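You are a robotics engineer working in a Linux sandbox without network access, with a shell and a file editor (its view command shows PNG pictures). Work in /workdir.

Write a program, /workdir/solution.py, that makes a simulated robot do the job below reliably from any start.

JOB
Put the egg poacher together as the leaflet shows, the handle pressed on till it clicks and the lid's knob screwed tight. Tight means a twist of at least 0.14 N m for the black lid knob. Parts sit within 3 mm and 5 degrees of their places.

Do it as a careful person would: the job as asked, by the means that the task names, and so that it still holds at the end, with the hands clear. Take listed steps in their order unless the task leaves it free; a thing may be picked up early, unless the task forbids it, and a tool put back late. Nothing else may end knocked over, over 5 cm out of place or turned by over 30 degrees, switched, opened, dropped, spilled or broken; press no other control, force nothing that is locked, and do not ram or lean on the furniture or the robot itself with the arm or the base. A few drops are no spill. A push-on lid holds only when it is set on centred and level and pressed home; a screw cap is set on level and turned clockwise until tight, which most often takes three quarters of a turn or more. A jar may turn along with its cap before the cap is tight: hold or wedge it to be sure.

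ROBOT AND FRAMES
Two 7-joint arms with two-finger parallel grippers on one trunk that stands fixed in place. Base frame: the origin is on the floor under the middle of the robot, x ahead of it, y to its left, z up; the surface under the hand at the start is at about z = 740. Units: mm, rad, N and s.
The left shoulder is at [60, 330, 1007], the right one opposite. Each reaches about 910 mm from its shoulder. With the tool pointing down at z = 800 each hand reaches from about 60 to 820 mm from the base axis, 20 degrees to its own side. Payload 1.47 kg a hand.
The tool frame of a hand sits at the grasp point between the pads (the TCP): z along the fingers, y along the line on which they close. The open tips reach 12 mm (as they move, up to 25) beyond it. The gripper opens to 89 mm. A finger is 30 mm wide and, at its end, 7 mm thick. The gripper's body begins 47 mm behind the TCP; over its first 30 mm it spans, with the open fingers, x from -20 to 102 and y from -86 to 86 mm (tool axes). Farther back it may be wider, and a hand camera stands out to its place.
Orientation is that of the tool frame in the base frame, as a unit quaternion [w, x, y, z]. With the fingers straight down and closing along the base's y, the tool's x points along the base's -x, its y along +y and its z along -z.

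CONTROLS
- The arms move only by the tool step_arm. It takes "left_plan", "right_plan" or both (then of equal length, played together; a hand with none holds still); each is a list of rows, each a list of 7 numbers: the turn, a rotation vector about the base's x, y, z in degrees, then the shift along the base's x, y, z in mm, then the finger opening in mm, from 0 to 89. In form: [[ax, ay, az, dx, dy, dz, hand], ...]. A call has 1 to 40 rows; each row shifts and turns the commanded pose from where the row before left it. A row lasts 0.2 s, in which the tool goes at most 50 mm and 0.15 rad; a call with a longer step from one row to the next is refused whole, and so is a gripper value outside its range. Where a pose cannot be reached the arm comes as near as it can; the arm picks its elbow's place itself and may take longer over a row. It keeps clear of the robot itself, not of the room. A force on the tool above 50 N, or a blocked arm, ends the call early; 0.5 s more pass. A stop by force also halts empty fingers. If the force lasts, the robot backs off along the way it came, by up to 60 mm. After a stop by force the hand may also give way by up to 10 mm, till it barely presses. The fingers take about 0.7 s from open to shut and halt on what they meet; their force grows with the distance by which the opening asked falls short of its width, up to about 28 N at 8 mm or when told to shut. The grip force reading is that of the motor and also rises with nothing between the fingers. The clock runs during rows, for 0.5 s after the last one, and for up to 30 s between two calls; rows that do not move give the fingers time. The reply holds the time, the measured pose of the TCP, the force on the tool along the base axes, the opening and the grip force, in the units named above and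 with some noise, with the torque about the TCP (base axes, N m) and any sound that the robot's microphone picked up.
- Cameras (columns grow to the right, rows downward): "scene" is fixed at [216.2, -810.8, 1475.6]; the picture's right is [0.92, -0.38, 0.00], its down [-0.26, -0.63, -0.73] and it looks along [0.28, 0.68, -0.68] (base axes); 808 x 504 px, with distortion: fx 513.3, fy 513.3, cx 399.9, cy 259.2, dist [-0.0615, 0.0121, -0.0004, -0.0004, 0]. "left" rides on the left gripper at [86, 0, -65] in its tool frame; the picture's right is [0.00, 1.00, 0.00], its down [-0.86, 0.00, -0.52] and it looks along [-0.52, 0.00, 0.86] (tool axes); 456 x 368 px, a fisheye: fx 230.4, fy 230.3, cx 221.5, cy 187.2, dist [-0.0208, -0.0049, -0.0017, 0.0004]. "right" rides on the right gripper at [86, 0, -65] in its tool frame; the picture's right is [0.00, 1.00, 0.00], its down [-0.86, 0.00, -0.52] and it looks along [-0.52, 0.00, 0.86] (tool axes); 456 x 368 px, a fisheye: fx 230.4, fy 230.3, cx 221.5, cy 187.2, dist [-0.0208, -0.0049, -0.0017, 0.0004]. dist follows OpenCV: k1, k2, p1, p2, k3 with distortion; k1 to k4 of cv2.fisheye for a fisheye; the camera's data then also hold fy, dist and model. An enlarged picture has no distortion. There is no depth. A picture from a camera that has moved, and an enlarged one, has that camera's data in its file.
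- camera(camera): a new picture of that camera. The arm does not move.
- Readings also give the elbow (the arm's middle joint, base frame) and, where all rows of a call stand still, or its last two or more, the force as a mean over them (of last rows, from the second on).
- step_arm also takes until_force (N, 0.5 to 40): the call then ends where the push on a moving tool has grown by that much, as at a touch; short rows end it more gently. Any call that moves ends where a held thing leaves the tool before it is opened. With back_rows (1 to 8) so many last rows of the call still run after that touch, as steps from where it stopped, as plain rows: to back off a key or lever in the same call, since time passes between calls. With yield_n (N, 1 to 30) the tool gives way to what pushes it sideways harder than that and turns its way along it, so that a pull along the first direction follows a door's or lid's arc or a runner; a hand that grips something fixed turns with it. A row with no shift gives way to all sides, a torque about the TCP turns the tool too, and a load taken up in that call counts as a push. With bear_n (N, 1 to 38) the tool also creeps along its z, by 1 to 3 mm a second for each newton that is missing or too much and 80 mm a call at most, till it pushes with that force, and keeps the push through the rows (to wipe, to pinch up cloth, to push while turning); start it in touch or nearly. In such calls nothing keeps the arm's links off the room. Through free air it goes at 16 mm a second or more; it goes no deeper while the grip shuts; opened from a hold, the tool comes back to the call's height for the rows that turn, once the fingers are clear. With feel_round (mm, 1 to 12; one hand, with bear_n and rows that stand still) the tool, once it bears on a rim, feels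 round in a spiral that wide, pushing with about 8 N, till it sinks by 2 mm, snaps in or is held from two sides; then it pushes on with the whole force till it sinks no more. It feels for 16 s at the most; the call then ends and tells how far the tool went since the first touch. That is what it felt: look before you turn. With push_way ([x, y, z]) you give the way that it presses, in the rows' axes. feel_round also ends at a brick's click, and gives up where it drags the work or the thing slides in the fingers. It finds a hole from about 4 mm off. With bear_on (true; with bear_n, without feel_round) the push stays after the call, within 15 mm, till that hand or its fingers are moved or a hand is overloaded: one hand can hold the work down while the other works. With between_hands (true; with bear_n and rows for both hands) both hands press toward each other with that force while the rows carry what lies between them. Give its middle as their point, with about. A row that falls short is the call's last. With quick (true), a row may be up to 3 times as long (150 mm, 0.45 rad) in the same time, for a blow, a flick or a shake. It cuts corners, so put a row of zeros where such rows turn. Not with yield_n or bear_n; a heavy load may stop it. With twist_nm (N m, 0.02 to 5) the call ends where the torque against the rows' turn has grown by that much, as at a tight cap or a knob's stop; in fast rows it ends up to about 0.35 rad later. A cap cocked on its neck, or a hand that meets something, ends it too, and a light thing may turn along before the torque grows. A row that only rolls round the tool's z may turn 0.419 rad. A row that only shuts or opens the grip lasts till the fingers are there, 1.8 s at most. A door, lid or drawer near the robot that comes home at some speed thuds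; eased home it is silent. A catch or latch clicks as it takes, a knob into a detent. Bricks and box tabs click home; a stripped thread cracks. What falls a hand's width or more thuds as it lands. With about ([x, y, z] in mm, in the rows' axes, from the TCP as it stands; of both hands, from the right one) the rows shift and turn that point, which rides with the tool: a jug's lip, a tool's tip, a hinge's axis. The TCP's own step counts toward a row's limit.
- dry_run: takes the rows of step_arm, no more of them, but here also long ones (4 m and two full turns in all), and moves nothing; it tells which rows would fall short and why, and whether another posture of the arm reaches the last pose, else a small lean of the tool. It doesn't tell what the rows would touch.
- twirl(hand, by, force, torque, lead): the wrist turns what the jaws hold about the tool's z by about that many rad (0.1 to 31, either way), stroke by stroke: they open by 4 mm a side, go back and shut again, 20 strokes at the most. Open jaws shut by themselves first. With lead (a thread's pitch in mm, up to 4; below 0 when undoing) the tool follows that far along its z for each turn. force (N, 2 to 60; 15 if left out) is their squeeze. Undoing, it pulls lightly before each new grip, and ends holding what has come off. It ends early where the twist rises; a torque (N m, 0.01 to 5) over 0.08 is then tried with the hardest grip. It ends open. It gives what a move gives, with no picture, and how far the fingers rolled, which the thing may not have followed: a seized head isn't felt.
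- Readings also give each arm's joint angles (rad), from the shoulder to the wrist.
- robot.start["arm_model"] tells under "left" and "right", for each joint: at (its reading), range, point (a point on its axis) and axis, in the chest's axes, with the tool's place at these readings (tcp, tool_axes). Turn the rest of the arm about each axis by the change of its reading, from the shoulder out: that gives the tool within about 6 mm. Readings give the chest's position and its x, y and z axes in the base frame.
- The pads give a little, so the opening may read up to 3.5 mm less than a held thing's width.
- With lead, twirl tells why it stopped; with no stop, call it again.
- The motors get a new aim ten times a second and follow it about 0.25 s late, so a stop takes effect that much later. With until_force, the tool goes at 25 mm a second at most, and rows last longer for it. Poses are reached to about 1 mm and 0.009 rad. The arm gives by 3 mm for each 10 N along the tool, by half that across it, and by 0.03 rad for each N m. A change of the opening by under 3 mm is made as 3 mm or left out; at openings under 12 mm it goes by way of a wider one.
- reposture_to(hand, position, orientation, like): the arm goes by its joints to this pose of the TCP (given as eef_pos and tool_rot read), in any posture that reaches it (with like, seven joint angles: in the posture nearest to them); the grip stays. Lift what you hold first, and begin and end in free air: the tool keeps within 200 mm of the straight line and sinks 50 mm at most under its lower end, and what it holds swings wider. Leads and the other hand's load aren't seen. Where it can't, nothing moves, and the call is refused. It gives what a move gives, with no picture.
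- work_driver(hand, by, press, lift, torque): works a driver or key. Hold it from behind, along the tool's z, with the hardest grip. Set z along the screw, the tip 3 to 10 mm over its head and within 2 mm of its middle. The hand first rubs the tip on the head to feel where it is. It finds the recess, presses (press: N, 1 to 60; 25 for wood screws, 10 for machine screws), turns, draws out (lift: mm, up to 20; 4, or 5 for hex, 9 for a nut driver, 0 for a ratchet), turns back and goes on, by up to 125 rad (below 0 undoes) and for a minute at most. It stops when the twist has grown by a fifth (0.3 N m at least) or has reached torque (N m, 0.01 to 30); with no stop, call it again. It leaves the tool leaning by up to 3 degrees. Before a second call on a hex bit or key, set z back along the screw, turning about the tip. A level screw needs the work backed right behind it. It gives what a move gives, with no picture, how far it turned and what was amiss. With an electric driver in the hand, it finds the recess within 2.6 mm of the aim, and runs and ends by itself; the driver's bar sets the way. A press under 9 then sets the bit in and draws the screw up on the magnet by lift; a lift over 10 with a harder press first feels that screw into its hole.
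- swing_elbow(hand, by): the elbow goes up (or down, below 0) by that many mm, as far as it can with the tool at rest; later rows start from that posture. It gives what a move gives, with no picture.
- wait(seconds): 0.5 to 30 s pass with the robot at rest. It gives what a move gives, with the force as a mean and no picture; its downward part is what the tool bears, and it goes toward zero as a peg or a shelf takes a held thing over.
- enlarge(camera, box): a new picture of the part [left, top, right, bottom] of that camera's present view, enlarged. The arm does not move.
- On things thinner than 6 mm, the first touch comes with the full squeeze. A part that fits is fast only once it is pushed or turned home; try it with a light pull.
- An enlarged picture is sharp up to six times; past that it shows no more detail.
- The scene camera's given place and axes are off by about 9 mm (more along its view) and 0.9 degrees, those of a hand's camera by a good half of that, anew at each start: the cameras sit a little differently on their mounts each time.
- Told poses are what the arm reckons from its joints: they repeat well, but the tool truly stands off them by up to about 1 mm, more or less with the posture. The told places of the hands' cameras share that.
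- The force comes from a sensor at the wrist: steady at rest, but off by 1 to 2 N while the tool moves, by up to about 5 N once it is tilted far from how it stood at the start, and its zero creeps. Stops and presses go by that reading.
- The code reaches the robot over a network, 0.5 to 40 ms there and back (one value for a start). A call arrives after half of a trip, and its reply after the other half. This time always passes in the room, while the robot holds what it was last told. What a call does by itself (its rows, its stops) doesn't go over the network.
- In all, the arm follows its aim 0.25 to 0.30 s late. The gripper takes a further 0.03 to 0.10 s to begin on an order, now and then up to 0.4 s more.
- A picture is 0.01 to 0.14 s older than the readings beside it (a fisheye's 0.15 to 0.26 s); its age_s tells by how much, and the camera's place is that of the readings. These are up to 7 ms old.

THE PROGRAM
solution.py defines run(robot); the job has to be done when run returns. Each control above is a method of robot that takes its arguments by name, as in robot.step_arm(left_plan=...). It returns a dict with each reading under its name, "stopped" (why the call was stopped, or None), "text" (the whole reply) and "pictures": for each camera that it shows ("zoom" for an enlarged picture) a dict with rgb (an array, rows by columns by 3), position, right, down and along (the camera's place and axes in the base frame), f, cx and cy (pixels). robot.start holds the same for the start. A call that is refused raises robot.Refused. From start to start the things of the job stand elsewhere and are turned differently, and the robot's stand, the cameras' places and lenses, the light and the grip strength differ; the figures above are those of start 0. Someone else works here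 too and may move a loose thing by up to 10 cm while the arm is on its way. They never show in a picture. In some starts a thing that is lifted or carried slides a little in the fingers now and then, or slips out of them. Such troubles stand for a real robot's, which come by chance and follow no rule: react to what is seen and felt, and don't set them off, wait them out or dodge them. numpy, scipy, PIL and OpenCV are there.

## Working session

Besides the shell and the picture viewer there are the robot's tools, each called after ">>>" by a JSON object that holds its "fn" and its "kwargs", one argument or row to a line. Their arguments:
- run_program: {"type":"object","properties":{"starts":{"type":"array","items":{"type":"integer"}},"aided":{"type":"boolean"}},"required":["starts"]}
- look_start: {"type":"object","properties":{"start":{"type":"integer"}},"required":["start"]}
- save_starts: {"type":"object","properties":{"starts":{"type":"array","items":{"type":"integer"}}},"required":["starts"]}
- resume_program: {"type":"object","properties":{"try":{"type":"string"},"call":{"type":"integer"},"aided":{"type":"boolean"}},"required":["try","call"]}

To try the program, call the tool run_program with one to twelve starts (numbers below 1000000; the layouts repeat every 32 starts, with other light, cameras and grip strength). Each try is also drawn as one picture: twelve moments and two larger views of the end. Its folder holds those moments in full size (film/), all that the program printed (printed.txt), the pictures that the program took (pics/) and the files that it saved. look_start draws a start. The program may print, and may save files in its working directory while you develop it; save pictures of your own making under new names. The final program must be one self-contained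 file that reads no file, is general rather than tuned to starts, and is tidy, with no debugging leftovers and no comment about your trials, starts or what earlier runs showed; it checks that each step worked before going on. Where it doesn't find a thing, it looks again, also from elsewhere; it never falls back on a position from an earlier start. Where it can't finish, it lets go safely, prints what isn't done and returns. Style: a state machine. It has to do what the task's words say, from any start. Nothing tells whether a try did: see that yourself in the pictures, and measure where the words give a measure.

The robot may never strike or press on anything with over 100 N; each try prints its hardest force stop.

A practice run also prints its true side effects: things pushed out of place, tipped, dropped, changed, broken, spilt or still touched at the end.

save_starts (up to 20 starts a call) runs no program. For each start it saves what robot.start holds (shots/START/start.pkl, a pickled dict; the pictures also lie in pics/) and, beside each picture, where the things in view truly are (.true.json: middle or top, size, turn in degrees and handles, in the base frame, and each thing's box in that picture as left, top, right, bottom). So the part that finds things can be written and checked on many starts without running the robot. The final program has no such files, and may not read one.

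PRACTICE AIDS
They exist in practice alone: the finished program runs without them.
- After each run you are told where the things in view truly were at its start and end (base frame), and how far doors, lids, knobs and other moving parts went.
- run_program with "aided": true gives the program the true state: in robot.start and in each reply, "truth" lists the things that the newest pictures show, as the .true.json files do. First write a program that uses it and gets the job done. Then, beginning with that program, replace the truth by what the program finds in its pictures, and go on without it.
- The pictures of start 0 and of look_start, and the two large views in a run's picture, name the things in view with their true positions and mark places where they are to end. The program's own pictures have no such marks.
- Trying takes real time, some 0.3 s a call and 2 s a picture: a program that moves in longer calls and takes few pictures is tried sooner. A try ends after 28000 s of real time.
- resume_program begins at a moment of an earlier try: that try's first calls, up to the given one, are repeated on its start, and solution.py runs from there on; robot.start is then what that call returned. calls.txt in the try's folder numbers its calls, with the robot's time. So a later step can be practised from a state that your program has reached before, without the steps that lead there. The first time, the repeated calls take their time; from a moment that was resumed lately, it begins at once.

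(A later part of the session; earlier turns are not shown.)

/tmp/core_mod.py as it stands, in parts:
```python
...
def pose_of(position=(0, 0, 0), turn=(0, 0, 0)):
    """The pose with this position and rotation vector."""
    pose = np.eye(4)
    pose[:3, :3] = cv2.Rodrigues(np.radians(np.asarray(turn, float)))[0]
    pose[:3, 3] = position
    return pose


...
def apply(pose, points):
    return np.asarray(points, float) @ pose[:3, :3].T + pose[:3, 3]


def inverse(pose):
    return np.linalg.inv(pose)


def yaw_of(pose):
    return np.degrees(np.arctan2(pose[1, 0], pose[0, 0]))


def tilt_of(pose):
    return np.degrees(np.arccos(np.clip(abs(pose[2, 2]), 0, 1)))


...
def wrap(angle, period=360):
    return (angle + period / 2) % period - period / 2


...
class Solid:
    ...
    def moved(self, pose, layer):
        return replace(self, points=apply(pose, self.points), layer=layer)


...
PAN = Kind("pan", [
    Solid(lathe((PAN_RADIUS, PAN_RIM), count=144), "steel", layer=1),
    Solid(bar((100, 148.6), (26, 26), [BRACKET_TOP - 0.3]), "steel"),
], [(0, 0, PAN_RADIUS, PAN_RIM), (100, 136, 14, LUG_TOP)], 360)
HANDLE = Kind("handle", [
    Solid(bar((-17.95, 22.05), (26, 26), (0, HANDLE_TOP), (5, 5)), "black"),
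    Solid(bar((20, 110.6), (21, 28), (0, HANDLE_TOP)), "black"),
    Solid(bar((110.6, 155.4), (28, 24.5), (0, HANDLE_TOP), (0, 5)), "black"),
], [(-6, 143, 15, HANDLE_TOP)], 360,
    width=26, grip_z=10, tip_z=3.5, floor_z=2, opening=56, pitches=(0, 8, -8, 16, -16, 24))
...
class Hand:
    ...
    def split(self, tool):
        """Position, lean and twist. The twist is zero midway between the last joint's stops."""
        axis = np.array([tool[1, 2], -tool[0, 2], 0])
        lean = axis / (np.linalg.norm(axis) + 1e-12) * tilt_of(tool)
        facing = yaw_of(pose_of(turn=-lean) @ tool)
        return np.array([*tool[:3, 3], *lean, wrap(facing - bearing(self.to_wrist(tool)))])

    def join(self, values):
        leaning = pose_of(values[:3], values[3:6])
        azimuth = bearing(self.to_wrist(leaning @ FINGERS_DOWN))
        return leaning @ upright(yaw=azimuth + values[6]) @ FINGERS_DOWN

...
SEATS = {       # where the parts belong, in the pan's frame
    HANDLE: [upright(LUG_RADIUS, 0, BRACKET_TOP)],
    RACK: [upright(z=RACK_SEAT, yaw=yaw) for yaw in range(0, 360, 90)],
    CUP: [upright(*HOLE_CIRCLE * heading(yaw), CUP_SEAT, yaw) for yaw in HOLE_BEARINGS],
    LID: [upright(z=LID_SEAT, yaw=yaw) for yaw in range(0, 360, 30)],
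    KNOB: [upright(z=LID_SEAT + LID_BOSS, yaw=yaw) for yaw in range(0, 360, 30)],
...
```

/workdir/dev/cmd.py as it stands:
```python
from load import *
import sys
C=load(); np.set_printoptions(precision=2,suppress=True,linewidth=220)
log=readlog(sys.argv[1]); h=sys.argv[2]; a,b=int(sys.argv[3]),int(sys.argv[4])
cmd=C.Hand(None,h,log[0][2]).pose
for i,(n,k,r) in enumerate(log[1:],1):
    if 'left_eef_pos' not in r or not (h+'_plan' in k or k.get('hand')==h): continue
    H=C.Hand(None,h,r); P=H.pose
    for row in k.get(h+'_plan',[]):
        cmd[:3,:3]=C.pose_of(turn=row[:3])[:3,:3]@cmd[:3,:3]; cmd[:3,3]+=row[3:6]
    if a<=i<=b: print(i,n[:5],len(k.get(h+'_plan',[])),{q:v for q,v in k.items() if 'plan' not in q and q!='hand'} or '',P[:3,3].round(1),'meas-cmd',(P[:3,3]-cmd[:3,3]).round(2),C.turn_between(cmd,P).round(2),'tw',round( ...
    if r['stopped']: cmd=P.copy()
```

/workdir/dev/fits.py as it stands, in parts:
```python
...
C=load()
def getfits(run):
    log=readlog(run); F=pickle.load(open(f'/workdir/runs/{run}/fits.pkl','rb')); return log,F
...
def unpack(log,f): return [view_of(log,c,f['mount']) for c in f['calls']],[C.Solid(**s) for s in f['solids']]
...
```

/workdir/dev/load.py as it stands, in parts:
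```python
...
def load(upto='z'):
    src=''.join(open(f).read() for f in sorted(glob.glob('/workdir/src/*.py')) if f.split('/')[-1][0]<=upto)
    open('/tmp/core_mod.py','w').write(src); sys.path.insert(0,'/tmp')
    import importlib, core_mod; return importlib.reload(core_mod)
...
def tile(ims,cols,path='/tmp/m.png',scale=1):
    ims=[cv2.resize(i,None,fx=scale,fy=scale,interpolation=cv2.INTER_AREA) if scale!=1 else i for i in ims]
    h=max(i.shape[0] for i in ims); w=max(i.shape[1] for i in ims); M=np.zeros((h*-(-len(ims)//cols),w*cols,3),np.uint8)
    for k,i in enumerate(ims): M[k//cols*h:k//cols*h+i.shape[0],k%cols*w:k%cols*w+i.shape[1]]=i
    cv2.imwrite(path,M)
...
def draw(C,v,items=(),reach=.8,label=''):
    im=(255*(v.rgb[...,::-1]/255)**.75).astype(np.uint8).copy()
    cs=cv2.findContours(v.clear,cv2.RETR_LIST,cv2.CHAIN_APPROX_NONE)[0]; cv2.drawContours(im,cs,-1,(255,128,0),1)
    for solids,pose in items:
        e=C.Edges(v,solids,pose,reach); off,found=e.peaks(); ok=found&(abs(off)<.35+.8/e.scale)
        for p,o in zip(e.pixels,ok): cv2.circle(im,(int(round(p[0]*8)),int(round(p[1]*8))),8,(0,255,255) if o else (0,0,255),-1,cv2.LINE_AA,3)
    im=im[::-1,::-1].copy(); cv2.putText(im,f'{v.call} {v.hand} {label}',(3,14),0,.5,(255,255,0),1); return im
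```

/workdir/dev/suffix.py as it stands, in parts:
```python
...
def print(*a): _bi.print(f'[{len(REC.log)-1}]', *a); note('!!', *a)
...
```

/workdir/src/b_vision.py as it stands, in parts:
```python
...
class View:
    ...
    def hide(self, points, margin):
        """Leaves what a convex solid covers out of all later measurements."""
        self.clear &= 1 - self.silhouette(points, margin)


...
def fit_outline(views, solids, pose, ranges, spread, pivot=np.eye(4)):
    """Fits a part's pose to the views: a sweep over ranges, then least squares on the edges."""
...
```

```bash
cd /workdir/dev; cat > tr.py <<'E'
"""tr.py RUN a b [names]: truth at each picture"""
from load import *
import sys
log=pickle.load(open(f'/workdir/runs/{sys.argv[1]}/log.pkl','rb')); a,b=int(sys.argv[2]),int(sys.argv[3]); keys=sys.argv[4:] or ['pan','rack','cup']
last=None
for i,(n,k,r) in enumerate(log):
    if a<=i<=b and r.get('pictures') and r.get('truth'):
        s='; '.join(f"{t['name'].split()[-1]} {[int(x) for x in t['centre']]} {t['yaw']}"+(f" t{t['tilt']}" if t['tilt'] else '') for t in r['truth'] if any(q in t['name'] for q in keys))
        if s!=last: print(i,s)
        last=s
E
python3 tr.py 019_start4 214 260; python3 tr.py 019_start8 161 192; python3 cmd.py 019_start8 left 165 180 | cut -c1-200
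```

```text
214 pan [596, -47, 772] -47.0; rack [581, -29, 797] -47.0; cup [737, -10, 761] -9.0; cup [680, 217, 761] 12.0; cup [637, 495, 761] 55.0; cup [430, 59, 825] -58.0; handle [716, -175, 799] -47.0
216 pan [596, -47, 772] -47.0; rack [581, -29, 797] -47.0; cup [737, -10, 761] -9.0; cup [680, 217, 761] 12.0; cup [637, 495, 761] 55.0; cup [579, -83, 843] -62.0; handle [716, -175, 799] -47.0
223 pan [596, -47, 772] -47.0; rack [581, -29, 797] -47.0; cup [737, -10, 761] -9.0; cup [680, 217, 761] 12.0; cup [637, 495, 761] 55.0; cup [580, -83, 781] -60.0; handle [716, -175, 799] -47.0
234 pan [596, -47, 772] -47.0; rack [581, -29, 797] -47.0; cup [737, -10, 761] -9.0; cup [680, 217, 761] 12.0; cup [637, 495, 761] 55.0; cup [579, -82, 781] -78.0; handle [716, -175, 799] -47.0
243 pan [596, -47, 772] -47.0; rack [581, -29, 797] -47.0; cup [737, -10, 761] -9.0; cup [680, 217, 761] 12.0; cup [637, 495, 761] 55.0; cup [579, -82, 781] -88.0; handle [716, -175, 799] -47.0
253 pan [596, -47, 772] -47.0; rack [581, -29, 797] -47.0; cup [737, -10, 761] -9.0; cup [680, 217, 761] 12.0; cup [637, 495, 761] 55.0; cup [579, -81, 781] -91.0; handle [716, -175, 799] -47.0
161 pan [594, -59, 772] -47.0; rack [579, -41, 797] -47.0; cup [729, 134, 825] -31.0; cup [578, -96, 781] -92.0; cup [818, 366, 761] -176.0; cup [581, 12, 781] 88.0; handle [715, -186, 799] -47.0
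163 pan [594, -59, 772] -47.0; rack [579, -41, 797] -47.0; cup [635, -42, 843] 9.0 t2; cup [578, -96, 781] -92.0; cup [818, 366, 761] -176.0; cup [581, 12, 781] 88.0; handle [715, -186, 799] -47.0
170 pan [594, -59, 772] -47.0; rack [579, -40, 797] -47.0; cup [633, -42, 781] 12.0; cup [578, -95, 781] -92.0; cup [818, 366, 761] -176.0; cup [579, 14, 781] 89.0; handle [715, -186, 799] -47.0
180 pan [594, -59, 772] -47.0; rack [579, -40, 797] -47.0; cup [632, -42, 781] 5.0; cup [578, -96, 781] -92.0; cup [818, 366, 761] -176.0; cup [579, 14, 781] 89.0; handle [715, -186, 799] -47.0
165 step_ 29 {'until_force': 4} [631.9 -42.8 805.2] meas-cmd [-0.33  0.65 14.49] [0.19 0.39 0.1 ] tw 48 el [ 250.  163. 1164.] F [ 0.7 -0.3  1. ]  stopped in row 19 (left hand): the force on the tool 
166 step_ 1  [631.9 -42.8 805.2] meas-cmd [ 0.   0.  -0.5] [ 0. -0. -0.] tw 48 el [ 250.  163. 1164.] F [ 0.5 -0.2  0.7]  
167 step_ 1  [631.8 -42.7 805. ] meas-cmd [-0.1  0.1 -0.7] [ 0. -0. -0.] tw 48 el [ 250.  163. 1164.] F [ 0.5 -0.1  0.1]  
168 step_ 4  [632.1 -42.7 835.4] meas-cmd [ 0.2   0.1  -0.36] [ 0. -0. -0.] tw 48 el [ 244.  168. 1175.] F [ 0.3 -0.1 -0.2]  
169 step_ 6  [564.2 -42.3 841. ] meas-cmd [-0.13 -0.07 -0.51] [-0.11  0.23  0.23] tw 37 el [ 227.  184. 1206.] F [ 0.4 -0.1 -0.3]  
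171 step_ 1  [564.2 -42.4 841.1] meas-cmd [-0.13 -0.17 -0.41] [-0.11  0.23  0.23] tw 37 el [ 227.  184. 1206.] F [ 0.5 -0.3 -0.3]  
172 step_ 6  [632.9 -40.7 838.6] meas-cmd [-0.4   0.01 -0.52] [-0.13  0.22  0.11] tw 38 el [ 271.  174. 1148.] F [ 0.4 -0.4  0.1]  
173 step_ 20 {'until_force': 4} [633.7 -41.2 799.2] meas-cmd [ 0.13 -0.31  3.96] [-0.13  0.1   0.11] tw 38 el [ 276.  170. 1136.] F [ 0.5 -0.6  0.9]  stopped in row 20 (left hand): the force on the to
174 step_ 1  [633.5 -41.3 802.5] meas-cmd [-0.2  -0.1   0.02] [ 0. -0. -0.] tw 38 el [ 275.  171. 1137.] F [ 0.5 -0.1 -0.1]  
175 step_ 1  [634.  -41.8 804.7] meas-cmd [ 0.3  -0.6   2.22] [-0.11 -0.12 -0.11] tw 38 el [ 275.  171. 1137.] F [ 0.4 -0.8  2.8]  
176 step_ 4  [634.2 -40.5 804.4] meas-cmd [0.5  0.7  1.92] [-0.12 -0.22  0.04] tw 24 el [ 277.  175. 1139.] F [ 0.6 -0.4  3.6]  
177 step_ 1  [632.9 -40.7 802.5] meas-cmd [-0.8   0.5   0.02] [-0.12 -0.22 -0.07] tw 24 el [ 277.  175. 1140.] F [ 0.3 -0.3 -0.2]  
178 step_ 4  [633.3 -40.3 842.5] meas-cmd [-0.4   0.9   0.02] [-0.22 -0.1   0.04] tw 24 el [ 272.  180. 1152.] F [ 0.2 -0.2 -0.5]  
179 step_ 7  [563.2 -40.8 840.7] meas-cmd [-0.37  0.98  0.4 ] [-0.32 -0.02  0.16] tw 36 el [ 227.  187. 1207.] F [ 0.2 -0.3 -0.2]  
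```

```bash
cd /workdir/dev; cat > op.py <<'E'
from load import *
import sys
log=pickle.load(open(f'/workdir/runs/{sys.argv[1]}/log.pkl','rb')); h=sys.argv[2]; a,b=int(sys.argv[3]),int(sys.argv[4])
for i,(n,k,r) in enumerate(log):
    if a<=i<=b and h+'_opening' in r and (h+'_plan' in k or k.get('hand')==h):
        print(i,len(k.get(h+'_plan',[])),'ask',k.get(h+'_plan',[[0]])[-1][-1],'op',r[h+'_opening'],'gf',r[h+'_grip_force'],'p',r[h+'_eef_pos'],'F',r[h+'_contact_force'],'T',r[h+'_ft_torque'],'t',r['time_s'],(r['stopped'] or '')[:60])
E
python3 op.py 019_start8 left 171 178; python3 op.py 019_start4 right 224 260; python3 op.py 019_start8 right 188 192
```

```text
171 1 ask 80.0 op 79.6 gf 0.0 p [564.2, -42.4, 841.1] F [0.5, -0.3, -0.3] T [0.04, 0.07, 0.01] t 316.3 
172 6 ask 80.0 op 79.6 gf 0.2 p [632.9, -40.7, 838.6] F [0.4, -0.4, 0.1] T [0.05, 0.07, 0.0] t 318.1 
173 20 ask 80.0 op 79.9 gf 0.3 p [633.7, -41.2, 799.2] F [0.5, -0.6, 0.9] T [0.08, 0.08, 0.0] t 322.8 stopped in row 20 (left hand): the force on the tool changed
174 1 ask 80.0 op 79.6 gf 0.0 p [633.5, -41.3, 802.5] F [0.5, -0.1, -0.1] T [0.01, 0.08, 0.0] t 323.6 
175 1 ask 68.0 op 68.0 gf 0.7 p [634.0, -41.8, 804.7] F [0.4, -0.8, 2.8] T [0.09, 0.07, 0.0] t 324.7 
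176 4 ask 68.0 op 68.0 gf 1.4 p [634.2, -40.5, 804.4] F [0.6, -0.4, 3.6] T [-0.08, 0.07, 0.02] t 326.1 
177 1 ask 80.0 op 79.9 gf 0.3 p [632.9, -40.7, 802.5] F [0.3, -0.3, -0.2] T [0.04, 0.05, 0.0] t 327.0 
178 4 ask 80.0 op 79.9 gf 0.0 p [633.3, -40.3, 842.5] F [0.2, -0.2, -0.5] T [0.01, 0.03, 0.0] t 328.4 
224 1 ask 80.0 op 79.6 gf 0.0 p [579.1, -154.0, 841.6] F [-0.4, 0.4, 0.1] T [-0.06, -0.07, -0.01] t 421.7 
225 16 ask 80.0 op 79.6 gf 0.1 p [578.7, -106.0, 840.3] F [-0.1, 0.4, 0.1] T [-0.06, -0.02, -0.01] t 425.4 
226 10 ask 80.0 op 79.6 gf 0.0 p [580.0, -82.6, 838.1] F [0.2, 0.0, 0.5] T [0.0, 0.01, -0.01] t 428.0 
227 20 ask 80.0 op 79.6 gf 1.1 p [580.9, -83.3, 799.8] F [-0.2, -0.1, 1.0] T [-0.01, -0.03, 0.0] t 432.5 stopped in row 20 (right hand): the force on the tool change
228 1 ask 80.0 op 79.6 gf 0.2 p [580.5, -83.3, 803.2] F [0.0, 0.6, 0.0] T [-0.1, -0.01, -0.01] t 433.2 
229 1 ask 68.0 op 68.4 gf 0.7 p [580.9, -83.6, 804.5] F [0.3, 0.5, 2.9] T [-0.09, 0.06, 0.0] t 434.6 
230 4 ask 68.0 op 68.4 gf 0.6 p [580.8, -84.3, 804.4] F [-0.4, -1.1, 3.9] T [0.0, 0.16, 0.04] t 435.9 
231 1 ask 80.0 op 80.3 gf 0.1 p [580.7, -84.3, 804.5] F [0.0, 0.4, 0.4] T [-0.05, -0.02, -0.01] t 437.3 
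232 4 ask 80.0 op 80.3 gf 0.0 p [580.1, -83.5, 842.4] F [0.0, 0.3, -0.4] T [-0.05, -0.01, 0.0] t 438.6 
233 7 ask 80.0 op 80.3 gf 0.2 p [580.0, -13.2, 841.5] F [-0.3, 0.1, 0.5] T [-0.02, -0.06, -0.01] t 440.6 
235 6 ask 80.0 op 80.3 gf 0.2 p [578.3, -81.6, 838.6] F [0.1, 0.2, 0.3] T [-0.04, -0.01, 0.0] t 442.6 
236 20 ask 80.0 op 82.4 gf 0.1 p [579.0, -81.8, 799.4] F [0.1, 0.0, 0.2] T [0.0, 0.0, 0.0] t 447.1 stopped in row 20 (right hand): the force on the tool change
237 1 ask 80.0 op 79.6 gf 0.0 p [578.4, -82.3, 802.7] F [0.2, 0.6, 0.1] T [-0.09, 0.0, 0.0] t 447.9 
238 1 ask 68.0 op 67.7 gf 0.0 p [579.3, -81.9, 805.0] F [0.0, 0.0, 3.5] T [-0.03, 0.01, 0.0] t 448.8 
239 4 ask 68.0 op 68.0 gf 1.9 p [579.5, -80.8, 804.7] F [-0.4, 1.2, 4.3] T [-0.05, -0.09, 0.02] t 450.1 
240 1 ask 80.0 op 79.6 gf 0.1 p [579.3, -80.7, 804.8] F [0.0, 0.4, 0.2] T [-0.07, -0.02, 0.0] t 451.5 
241 4 ask 80.0 op 79.6 gf 0.1 p [578.7, -82.5, 842.7] F [0.1, 0.3, 0.2] T [-0.04, 0.0, -0.01] t 452.8 
242 7 ask 80.0 op 79.6 gf 0.0 p [578.8, -11.5, 841.1] F [0.1, 0.5, 0.3] T [-0.08, 0.0, 0.0] t 454.7 
244 16 ask 80.0 op 79.6 gf 0.1 p [578.7, -55.9, 888.3] F [-0.4, 0.2, 0.2] T [-0.03, -0.06, -0.01] t 458.8 
245 13 ask 80.0 op 79.6 gf 0.0 p [578.4, -81.2, 838.6] F [-0.2, 0.4, 0.5] T [-0.06, -0.04, 0.0] t 462.0 
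246 20 ask 80.0 op 79.6 gf 0.4 p [579.4, -81.6, 799.5] F [0.3, 0.5, 1.1] T [-0.09, 0.03, 0.01] t 466.3 stopped in row 19 (right hand): the force on the tool change
247 1 ask 80.0 op 79.6 gf 0.0 p [579.3, -81.6, 802.8] F [-0.2, 0.6, 0.6] T [-0.09, -0.04, 0.01] t 467.1 
248 1 ask 68.0 op 68.0 gf 1.2 p [580.2, -81.4, 805.1] F [-0.3, 0.1, 3.5] T [-0.04, 0.03, 0.0] t 468.0 
249 4 ask 68.0 op 68.0 gf 1.1 p [579.4, -81.6, 804.7] F [-0.1, -0.7, 3.6] T [-0.04, 0.0, 0.03] t 469.3 
250 1 ask 80.0 op 79.9 gf 0.1 p [578.8, -81.7, 802.3] F [-0.1, 0.4, 0.3] T [-0.06, -0.04, 0.0] t 470.2 
251 4 ask 80.0 op 79.9 gf 0.0 p [579.0, -81.7, 842.8] F [0.1, 0.3, 0.0] T [-0.04, 0.0, 0.0] t 471.6 
252 7 ask 80.0 op 79.9 gf 0.0 p [578.5, -151.5, 840.9] F [-0.1, 0.6, -0.2] T [-0.1, -0.03, 0.01] t 473.5 
254 1 ask 89.0 op 88.9 gf 0.1 p [578.5, -151.5, 840.9] F [-0.2, 0.7, -0.1] T [-0.11, -0.04, 0.01] t 474.7 
255 7 ask 89.0 op 88.9 gf 0.1 p [578.9, -81.3, 835.0] F [-0.2, 0.3, 0.4] T [-0.06, -0.05, 0.0] t 476.6 
257 3 ask 89.0 op 88.9 gf 0.0 p [578.9, -81.3, 835.0] F [-0.2, 0.2, 0.5] T [-0.04, -0.04, 0.0] t 477.9 
258 15 ask 89.0 op 88.9 gf 0.1 p [578.5, -80.7, 797.1] F [0.0, 0.7, 0.4] T [-0.1, -0.01, 0.0] t 481.4 
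259 1 ask 0.0 op 0.0 gf 22.1 p [581.5, -77.7, 810.3] F [0.1, 0.6, 0.6] T [-0.08, 0.0, 0.0] t 482.9 stopped in row 1 (right hand): the force on the tool passed 
260 1 ask 60.0 op 60.1 gf 0.0 p [581.4, -77.7, 810.2] F [0.1, 0.3, 0.2] T [-0.06, 0.01, 0.0] t 484.0 
189 3 ask 89.0 op 88.7 gf 0.0 p [632.2, -41.3, 833.9] F [0.1, -0.2, -0.4] T [0.03, 0.02, -0.01] t 345.5 
190 15 ask 89.0 op 88.7 gf 0.1 p [631.9, -42.6, 797.0] F [0.4, -0.2, -0.4] T [0.04, 0.04, -0.01] t 349.0 
191 1 ask 0.0 op 0.0 gf 22.5 p [634.1, -36.2, 810.2] F [-1.6, 4.3, 14.5] T [0.14, 0.09, -0.03] t 350.8 
192 1 ask 60.0 op 59.6 gf 0.0 p [634.1, -36.6, 809.9] F [0.2, -0.1, -0.3] T [0.01, 0.02, 0.0] t 352.6 
```

```bash
cd /workdir/dev; cat > t_load.py <<'E'
from fits import *
import glob
np.set_printoptions(precision=1,suppress=True,linewidth=200)
KEY={'pan':'poaching pan','lid':'poacher lid','rack':'rack','handle':'handle','cup':'poaching cup','knob':'knob'}
def terr(kind,pose,T):
    T=[t for t in T if KEY[kind.name] in t['name'] and not (kind is C.LID and 'knob' in t['name'])]
    c=C.apply(pose,[{'pan':23.4,'handle':68.7}.get(kind.name,0),0,{'pan':32,'handle':9,'rack':16,'cup':21.4,'lid':26.7,'knob':14}[kind.name]])
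    t=min(T,key=lambda t:np.linalg.norm(t['centre']-c))
    return np.array([*(c-t['centre']),C.wrap(C.yaw_of(pose)-t['yaw'],kind.symmetry) if kind.symmetry else 0,C.tilt_of(pose)-t['tilt']])
KINDS={k.name:k for k in (C.PAN,*C.PARTS)}
if __name__=='__main__':
  for run in sys.argv[1:]:
    log,F=getfits(run)
    for i,f in enumerate(F):
        if f['who']!='measure_load': continue
        kind=KINDS[f['kind']]; (v,),solids=unpack(log,f)
        held=C.inverse(v.tool)@f['start']; pivot=C.inverse(held)@C.pose_of((0,0,15))
        far=(C.inverse(f['start'])@v.tool)[0,0]<0
        turn=12 if kind is C.RACK or kind is C.CUP and far else 0
        sp=turn or .3*bool(kind.symmetry)
        A=C.fit_outline([v],solids,f['start'],(3,0,0,0,0,turn),(3,.5,1,.5,2,sp),pivot)
        B=[C.fit_outline([v],solids,f['start'],r,(8,.5,8,.5,8,sp),pivot) for r in ((7,0,11,0,0,0),(4,0,3,0,14,0))]
        e=[terr(kind,x.pose,v.truth) for x in [A]+B]
        if max(b.quality for b in B)>A.quality+.06 or A.quality<.55 or abs(e[0]).max()>2.4:
            print(run[4:],i,kind.name,'far' if far else 'near',*[f'{x.quality:.2f} {ee}' for x,ee in zip([A]+B,e)])
E
python3 t_load.py 018_start{1,5} 019_start{0,2,3,4,6,7,8,9}
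```

```text
Traceback (most recent call last):
  File "/workdir/dev/t_load.py", line 16, in <module>
    kind=KINDS[f['kind']]; (v,),solids=unpack(log,f)
                                       ~~~~~~^^^^^^^
  File "/workdir/dev/fits.py", line 13, in unpack
    def unpack(log,f): return [view_of(log,c,f['mount']) for c in f['calls']],[C.Solid(**s) for s in f['solids']]
                                                                               ~~~~~~~^^^^^
TypeError: Solid.__init__() got an unexpected keyword argument 'channel'
```

```bash
cd /workdir/dev; cat > t_below.py <<'E'
from t_load import *
ims=[]
for run in sys.argv[1:]:
    log,F=getfits(run); pan=None
    for i,f in enumerate(F):
        if f['kind']=='pan': pan=f['pose']
        if f['who']!='measure_load' or f['kind'] not in('rack','lid') or pan is None or np.linalg.norm(pan[:2,3]-f['pose'][:2,3])>8: continue
        kind=KINDS[f['kind']]; (v,),solids=unpack(log,f)
        v.hide(C.apply(f['pose'],kind.solids[0].points),1.5)
        S=C.PAN.solids[:1]+[s.moved(C.SEATS[C.HANDLE][0],0) for s in C.HANDLE.solids]
        A=C.fit_outline([v],S,pan,(5,5,0,0,0,0),(5,5,.3,0,0,.3))
        el=terr(kind,f['pose'],v.truth)[:2]
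        print(run[4:],i,kind.name,f'{A.quality:.2f} n {A.visible}','before',terr(C.PAN,pan,v.truth)[:2]-el,'after',terr(C.PAN,A.pose,v.truth)[:2]-el)
        ims.append(draw(C,v,[(S,A.pose)]))
tile(ims[:6],3)
E
python3 t_below.py 019_start{9,0,2,3,4,6,7,8} 018_start{1,5}
```

```text
start9 10 rack 1.00 n 165 before [-1.1  0.2] after [-0.9 -0.2]
start9 49 lid 1.00 n 95 before [ 0.9 -0.2] after [0.1 0.3]
start2 13 rack 0.85 n 122 before [-2.  -0.7] after [-1.7 -1.7]
start4 10 rack 1.00 n 145 before [0.8 0.8] after [ 0.8 -0.8]
start7 10 rack 0.99 n 134 before [0.3 0.9] after [ 0.1 -0.1]
start8 10 rack 1.00 n 128 before [1.4 1. ] after [ 0.8 -0.5]
```

```bash
cd /workdir/dev; python3 t_load.py 019_start{0,2,3,4,6,7,8,9}
```

```text
start2 13 rack near 0.22 [-0.6 -0.8  6.7  8.1  0.8] 0.84 [-0.4 -0.3  0.1 -0.1  0.1] 0.84 [-0.4 -0.3  0.1 -0.1  0.1]
start2 14 rack near 0.19 [ 0.2  0.   7.1 -6.2  1.1] 0.94 [-0.2 -0.1  0.6 -0.4  0.6] 0.94 [-0.2 -0.1  0.6 -0.4  0.6]
start2 15 rack near 0.21 [ 0.6  0.3  6.9 -5.8 -0.2] 0.93 [-0.1  0.4  0.2 -0.4 -0.4] 0.93 [-0.1  0.4  0.3 -0.4 -0.4]
start2 16 rack near 0.18 [ 0.4  0.1  6.7 -6.9 -0.4] 0.93 [-0.   0.2 -0.1 -0.4 -0.5] 0.93 [-0.   0.2 -0.1 -0.4 -0.5]
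start2 17 rack near 0.21 [ 0.3 -0.3  6.3 -5.2  1.4] 0.93 [-0.3 -0.4  0.1 -0.4  0.5] 0.93 [-0.3 -0.4  0.1 -0.4  0.5]
start4 15 cup near 0.43 [ 0.4  0.  -1.7 28.4  1.5] 0.46 [ 2.6  1.   1.4 28.5  1.3] 0.41 [-1.7 -0.9 -4.  28.4  3.4]
start4 16 cup near 0.60 [ 0.1 -1.1 -1.8 27.9  0.2] 0.60 [ 0.2 -1.2 -1.7 27.9  0.2] 0.60 [ 0.3 -1.2 -1.6 27.9  0.3]
start4 20 cup far 0.63 [  0.    0.6  -1.  -31.    0.4] 0.63 [  0.    0.7  -0.9 -31.    0.4] 0.63 [  0.    0.7  -0.9 -31.    0.4]
start4 21 cup far 0.67 [ -0.2   0.2  -0.7 -30.3   0.3] 0.67 [ -0.2   0.1  -0.7 -30.3   0.3] 0.67 [ -0.2   0.1  -0.7 -30.3   0.3]
start4 31 cup near 0.53 [ 0.1 -1.7 -1.1 -1.3 -0.5] 0.52 [ 0.1 -1.8 -0.8 -1.3  0.7] 0.51 [ 0.1 -1.8 -0.7 -1.3  0.7]
start4 36 cup near 0.41 [-0.7 -0.1 -1.3 -1.9 -0.7] 0.40 [-1.  -1.3 -0.2 -1.9 -0.2] 0.39 [-1.  -1.4 -0.1 -1.9 -0.2]
start4 37 cup near 0.19 [ 0.2 -0.1 -1.7  0.6 -8. ] 0.65 [ 0.5 -0.2 -1.2  0.6  0.1] 0.64 [ 0.5 -0.2 -1.2  0.6  0.1]
start7 16 cup far 0.61 [-2.7 -0.  -2.6 -2.1 -1.8] 0.61 [-2.6 -0.  -2.5 -2.1 -1.8] 0.61 [-2.6 -0.  -2.5 -2.1 -1.7]
start7 21 cup far 0.81 [-0.3  2.5 -1.7 -0.1  0.4] 0.81 [-0.3  2.5 -1.7 -0.1  0.4] 0.81 [-0.3  2.5 -1.7 -0.1  0.4]
start7 31 cup near 0.65 [-1.5 -0.4 -1.6 -5.2  0. ] 0.65 [-1.5 -0.5 -1.6 -5.2  0. ] 0.65 [-1.5 -0.5 -1.6 -5.2  0. ]
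start7 40 cup near 0.57 [ 0.4 -1.5 -1.5 -9.2 -0.5] 0.57 [ 0.5 -1.4 -1.4 -9.2 -0.5] 0.58 [ 0.5 -1.4 -1.4 -9.2 -0.5]
start7 46 lid near 0.40 [ 1.8 -1.8  3.1  0.   0.6] 0.89 [-0.4  0.6  0.1  0.   0.3] 0.89 [-0.4  0.6  0.1  0.   0.3]
start7 47 lid near 0.37 [ 2.  -1.2  2.7  0.   0.9] 0.96 [-0.3  1.2 -0.6  0.   0.1] 0.96 [-0.3  1.2 -0.6  0.   0.1]
start8 21 cup near 0.63 [ 1.5  1.9 -1.5  9.1  0.2] 0.65 [ 1.5  1.9 -1.6  9.1  0.2] 0.66 [ 1.5  1.9 -1.6  9.1  0.1]
start8 26 cup near 0.51 [  0.9   0.8  -1.6 -10.6  -1.5] 0.57 [ -0.1   0.7  -2.6 -10.7  -1. ] 0.56 [ -0.1   0.7  -2.6 -10.7  -1. ]
start8 38 cup far 0.52 [-0.1  0.6 -1.7 -1.9  0.5] 0.58 [ 0.7  0.9 -0.1 -1.4  1.6] 0.60 [ 0.6  0.8 -0.1 -1.5  1.8]
start9 25 cup near 0.71 [  0.6  -1.   -1.1 -28.4   0.4] 0.71 [  0.5  -0.9  -1.2 -28.4   0.3] 0.71 [  0.5  -0.9  -1.2 -28.4   0.3]
start9 26 cup near 0.74 [  0.7  -1.3  -1.9 -30.7   0.3] 0.74 [  0.7  -1.3  -1.9 -30.7   0.4] 0.74 [  0.7  -1.3  -1.9 -30.7   0.4]
```

View /tmp/m.png

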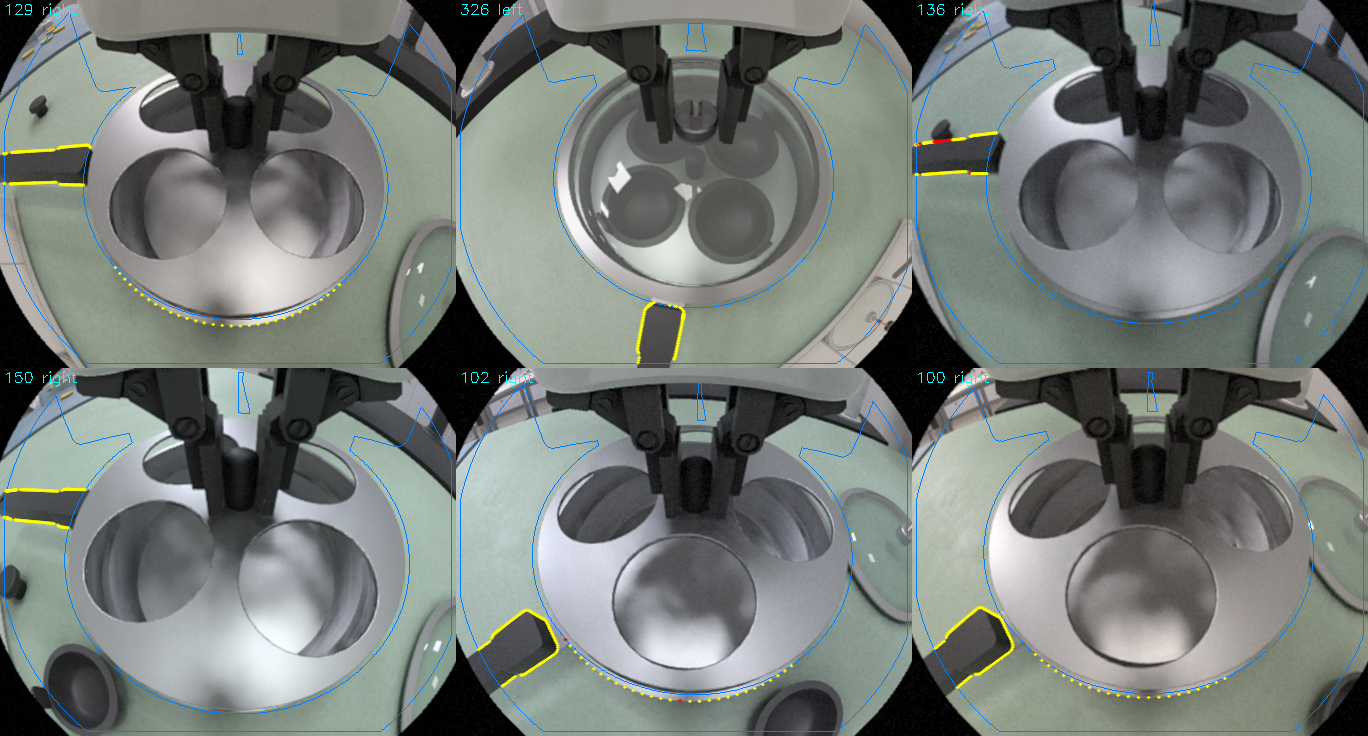

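```bash
cd /workdir/dev; python3 fits.py 019_start7:16,21,31,40 019_start8:38,39 019_start4:31,36 -c 4 -s 0.8
```

```text
(no output)
```

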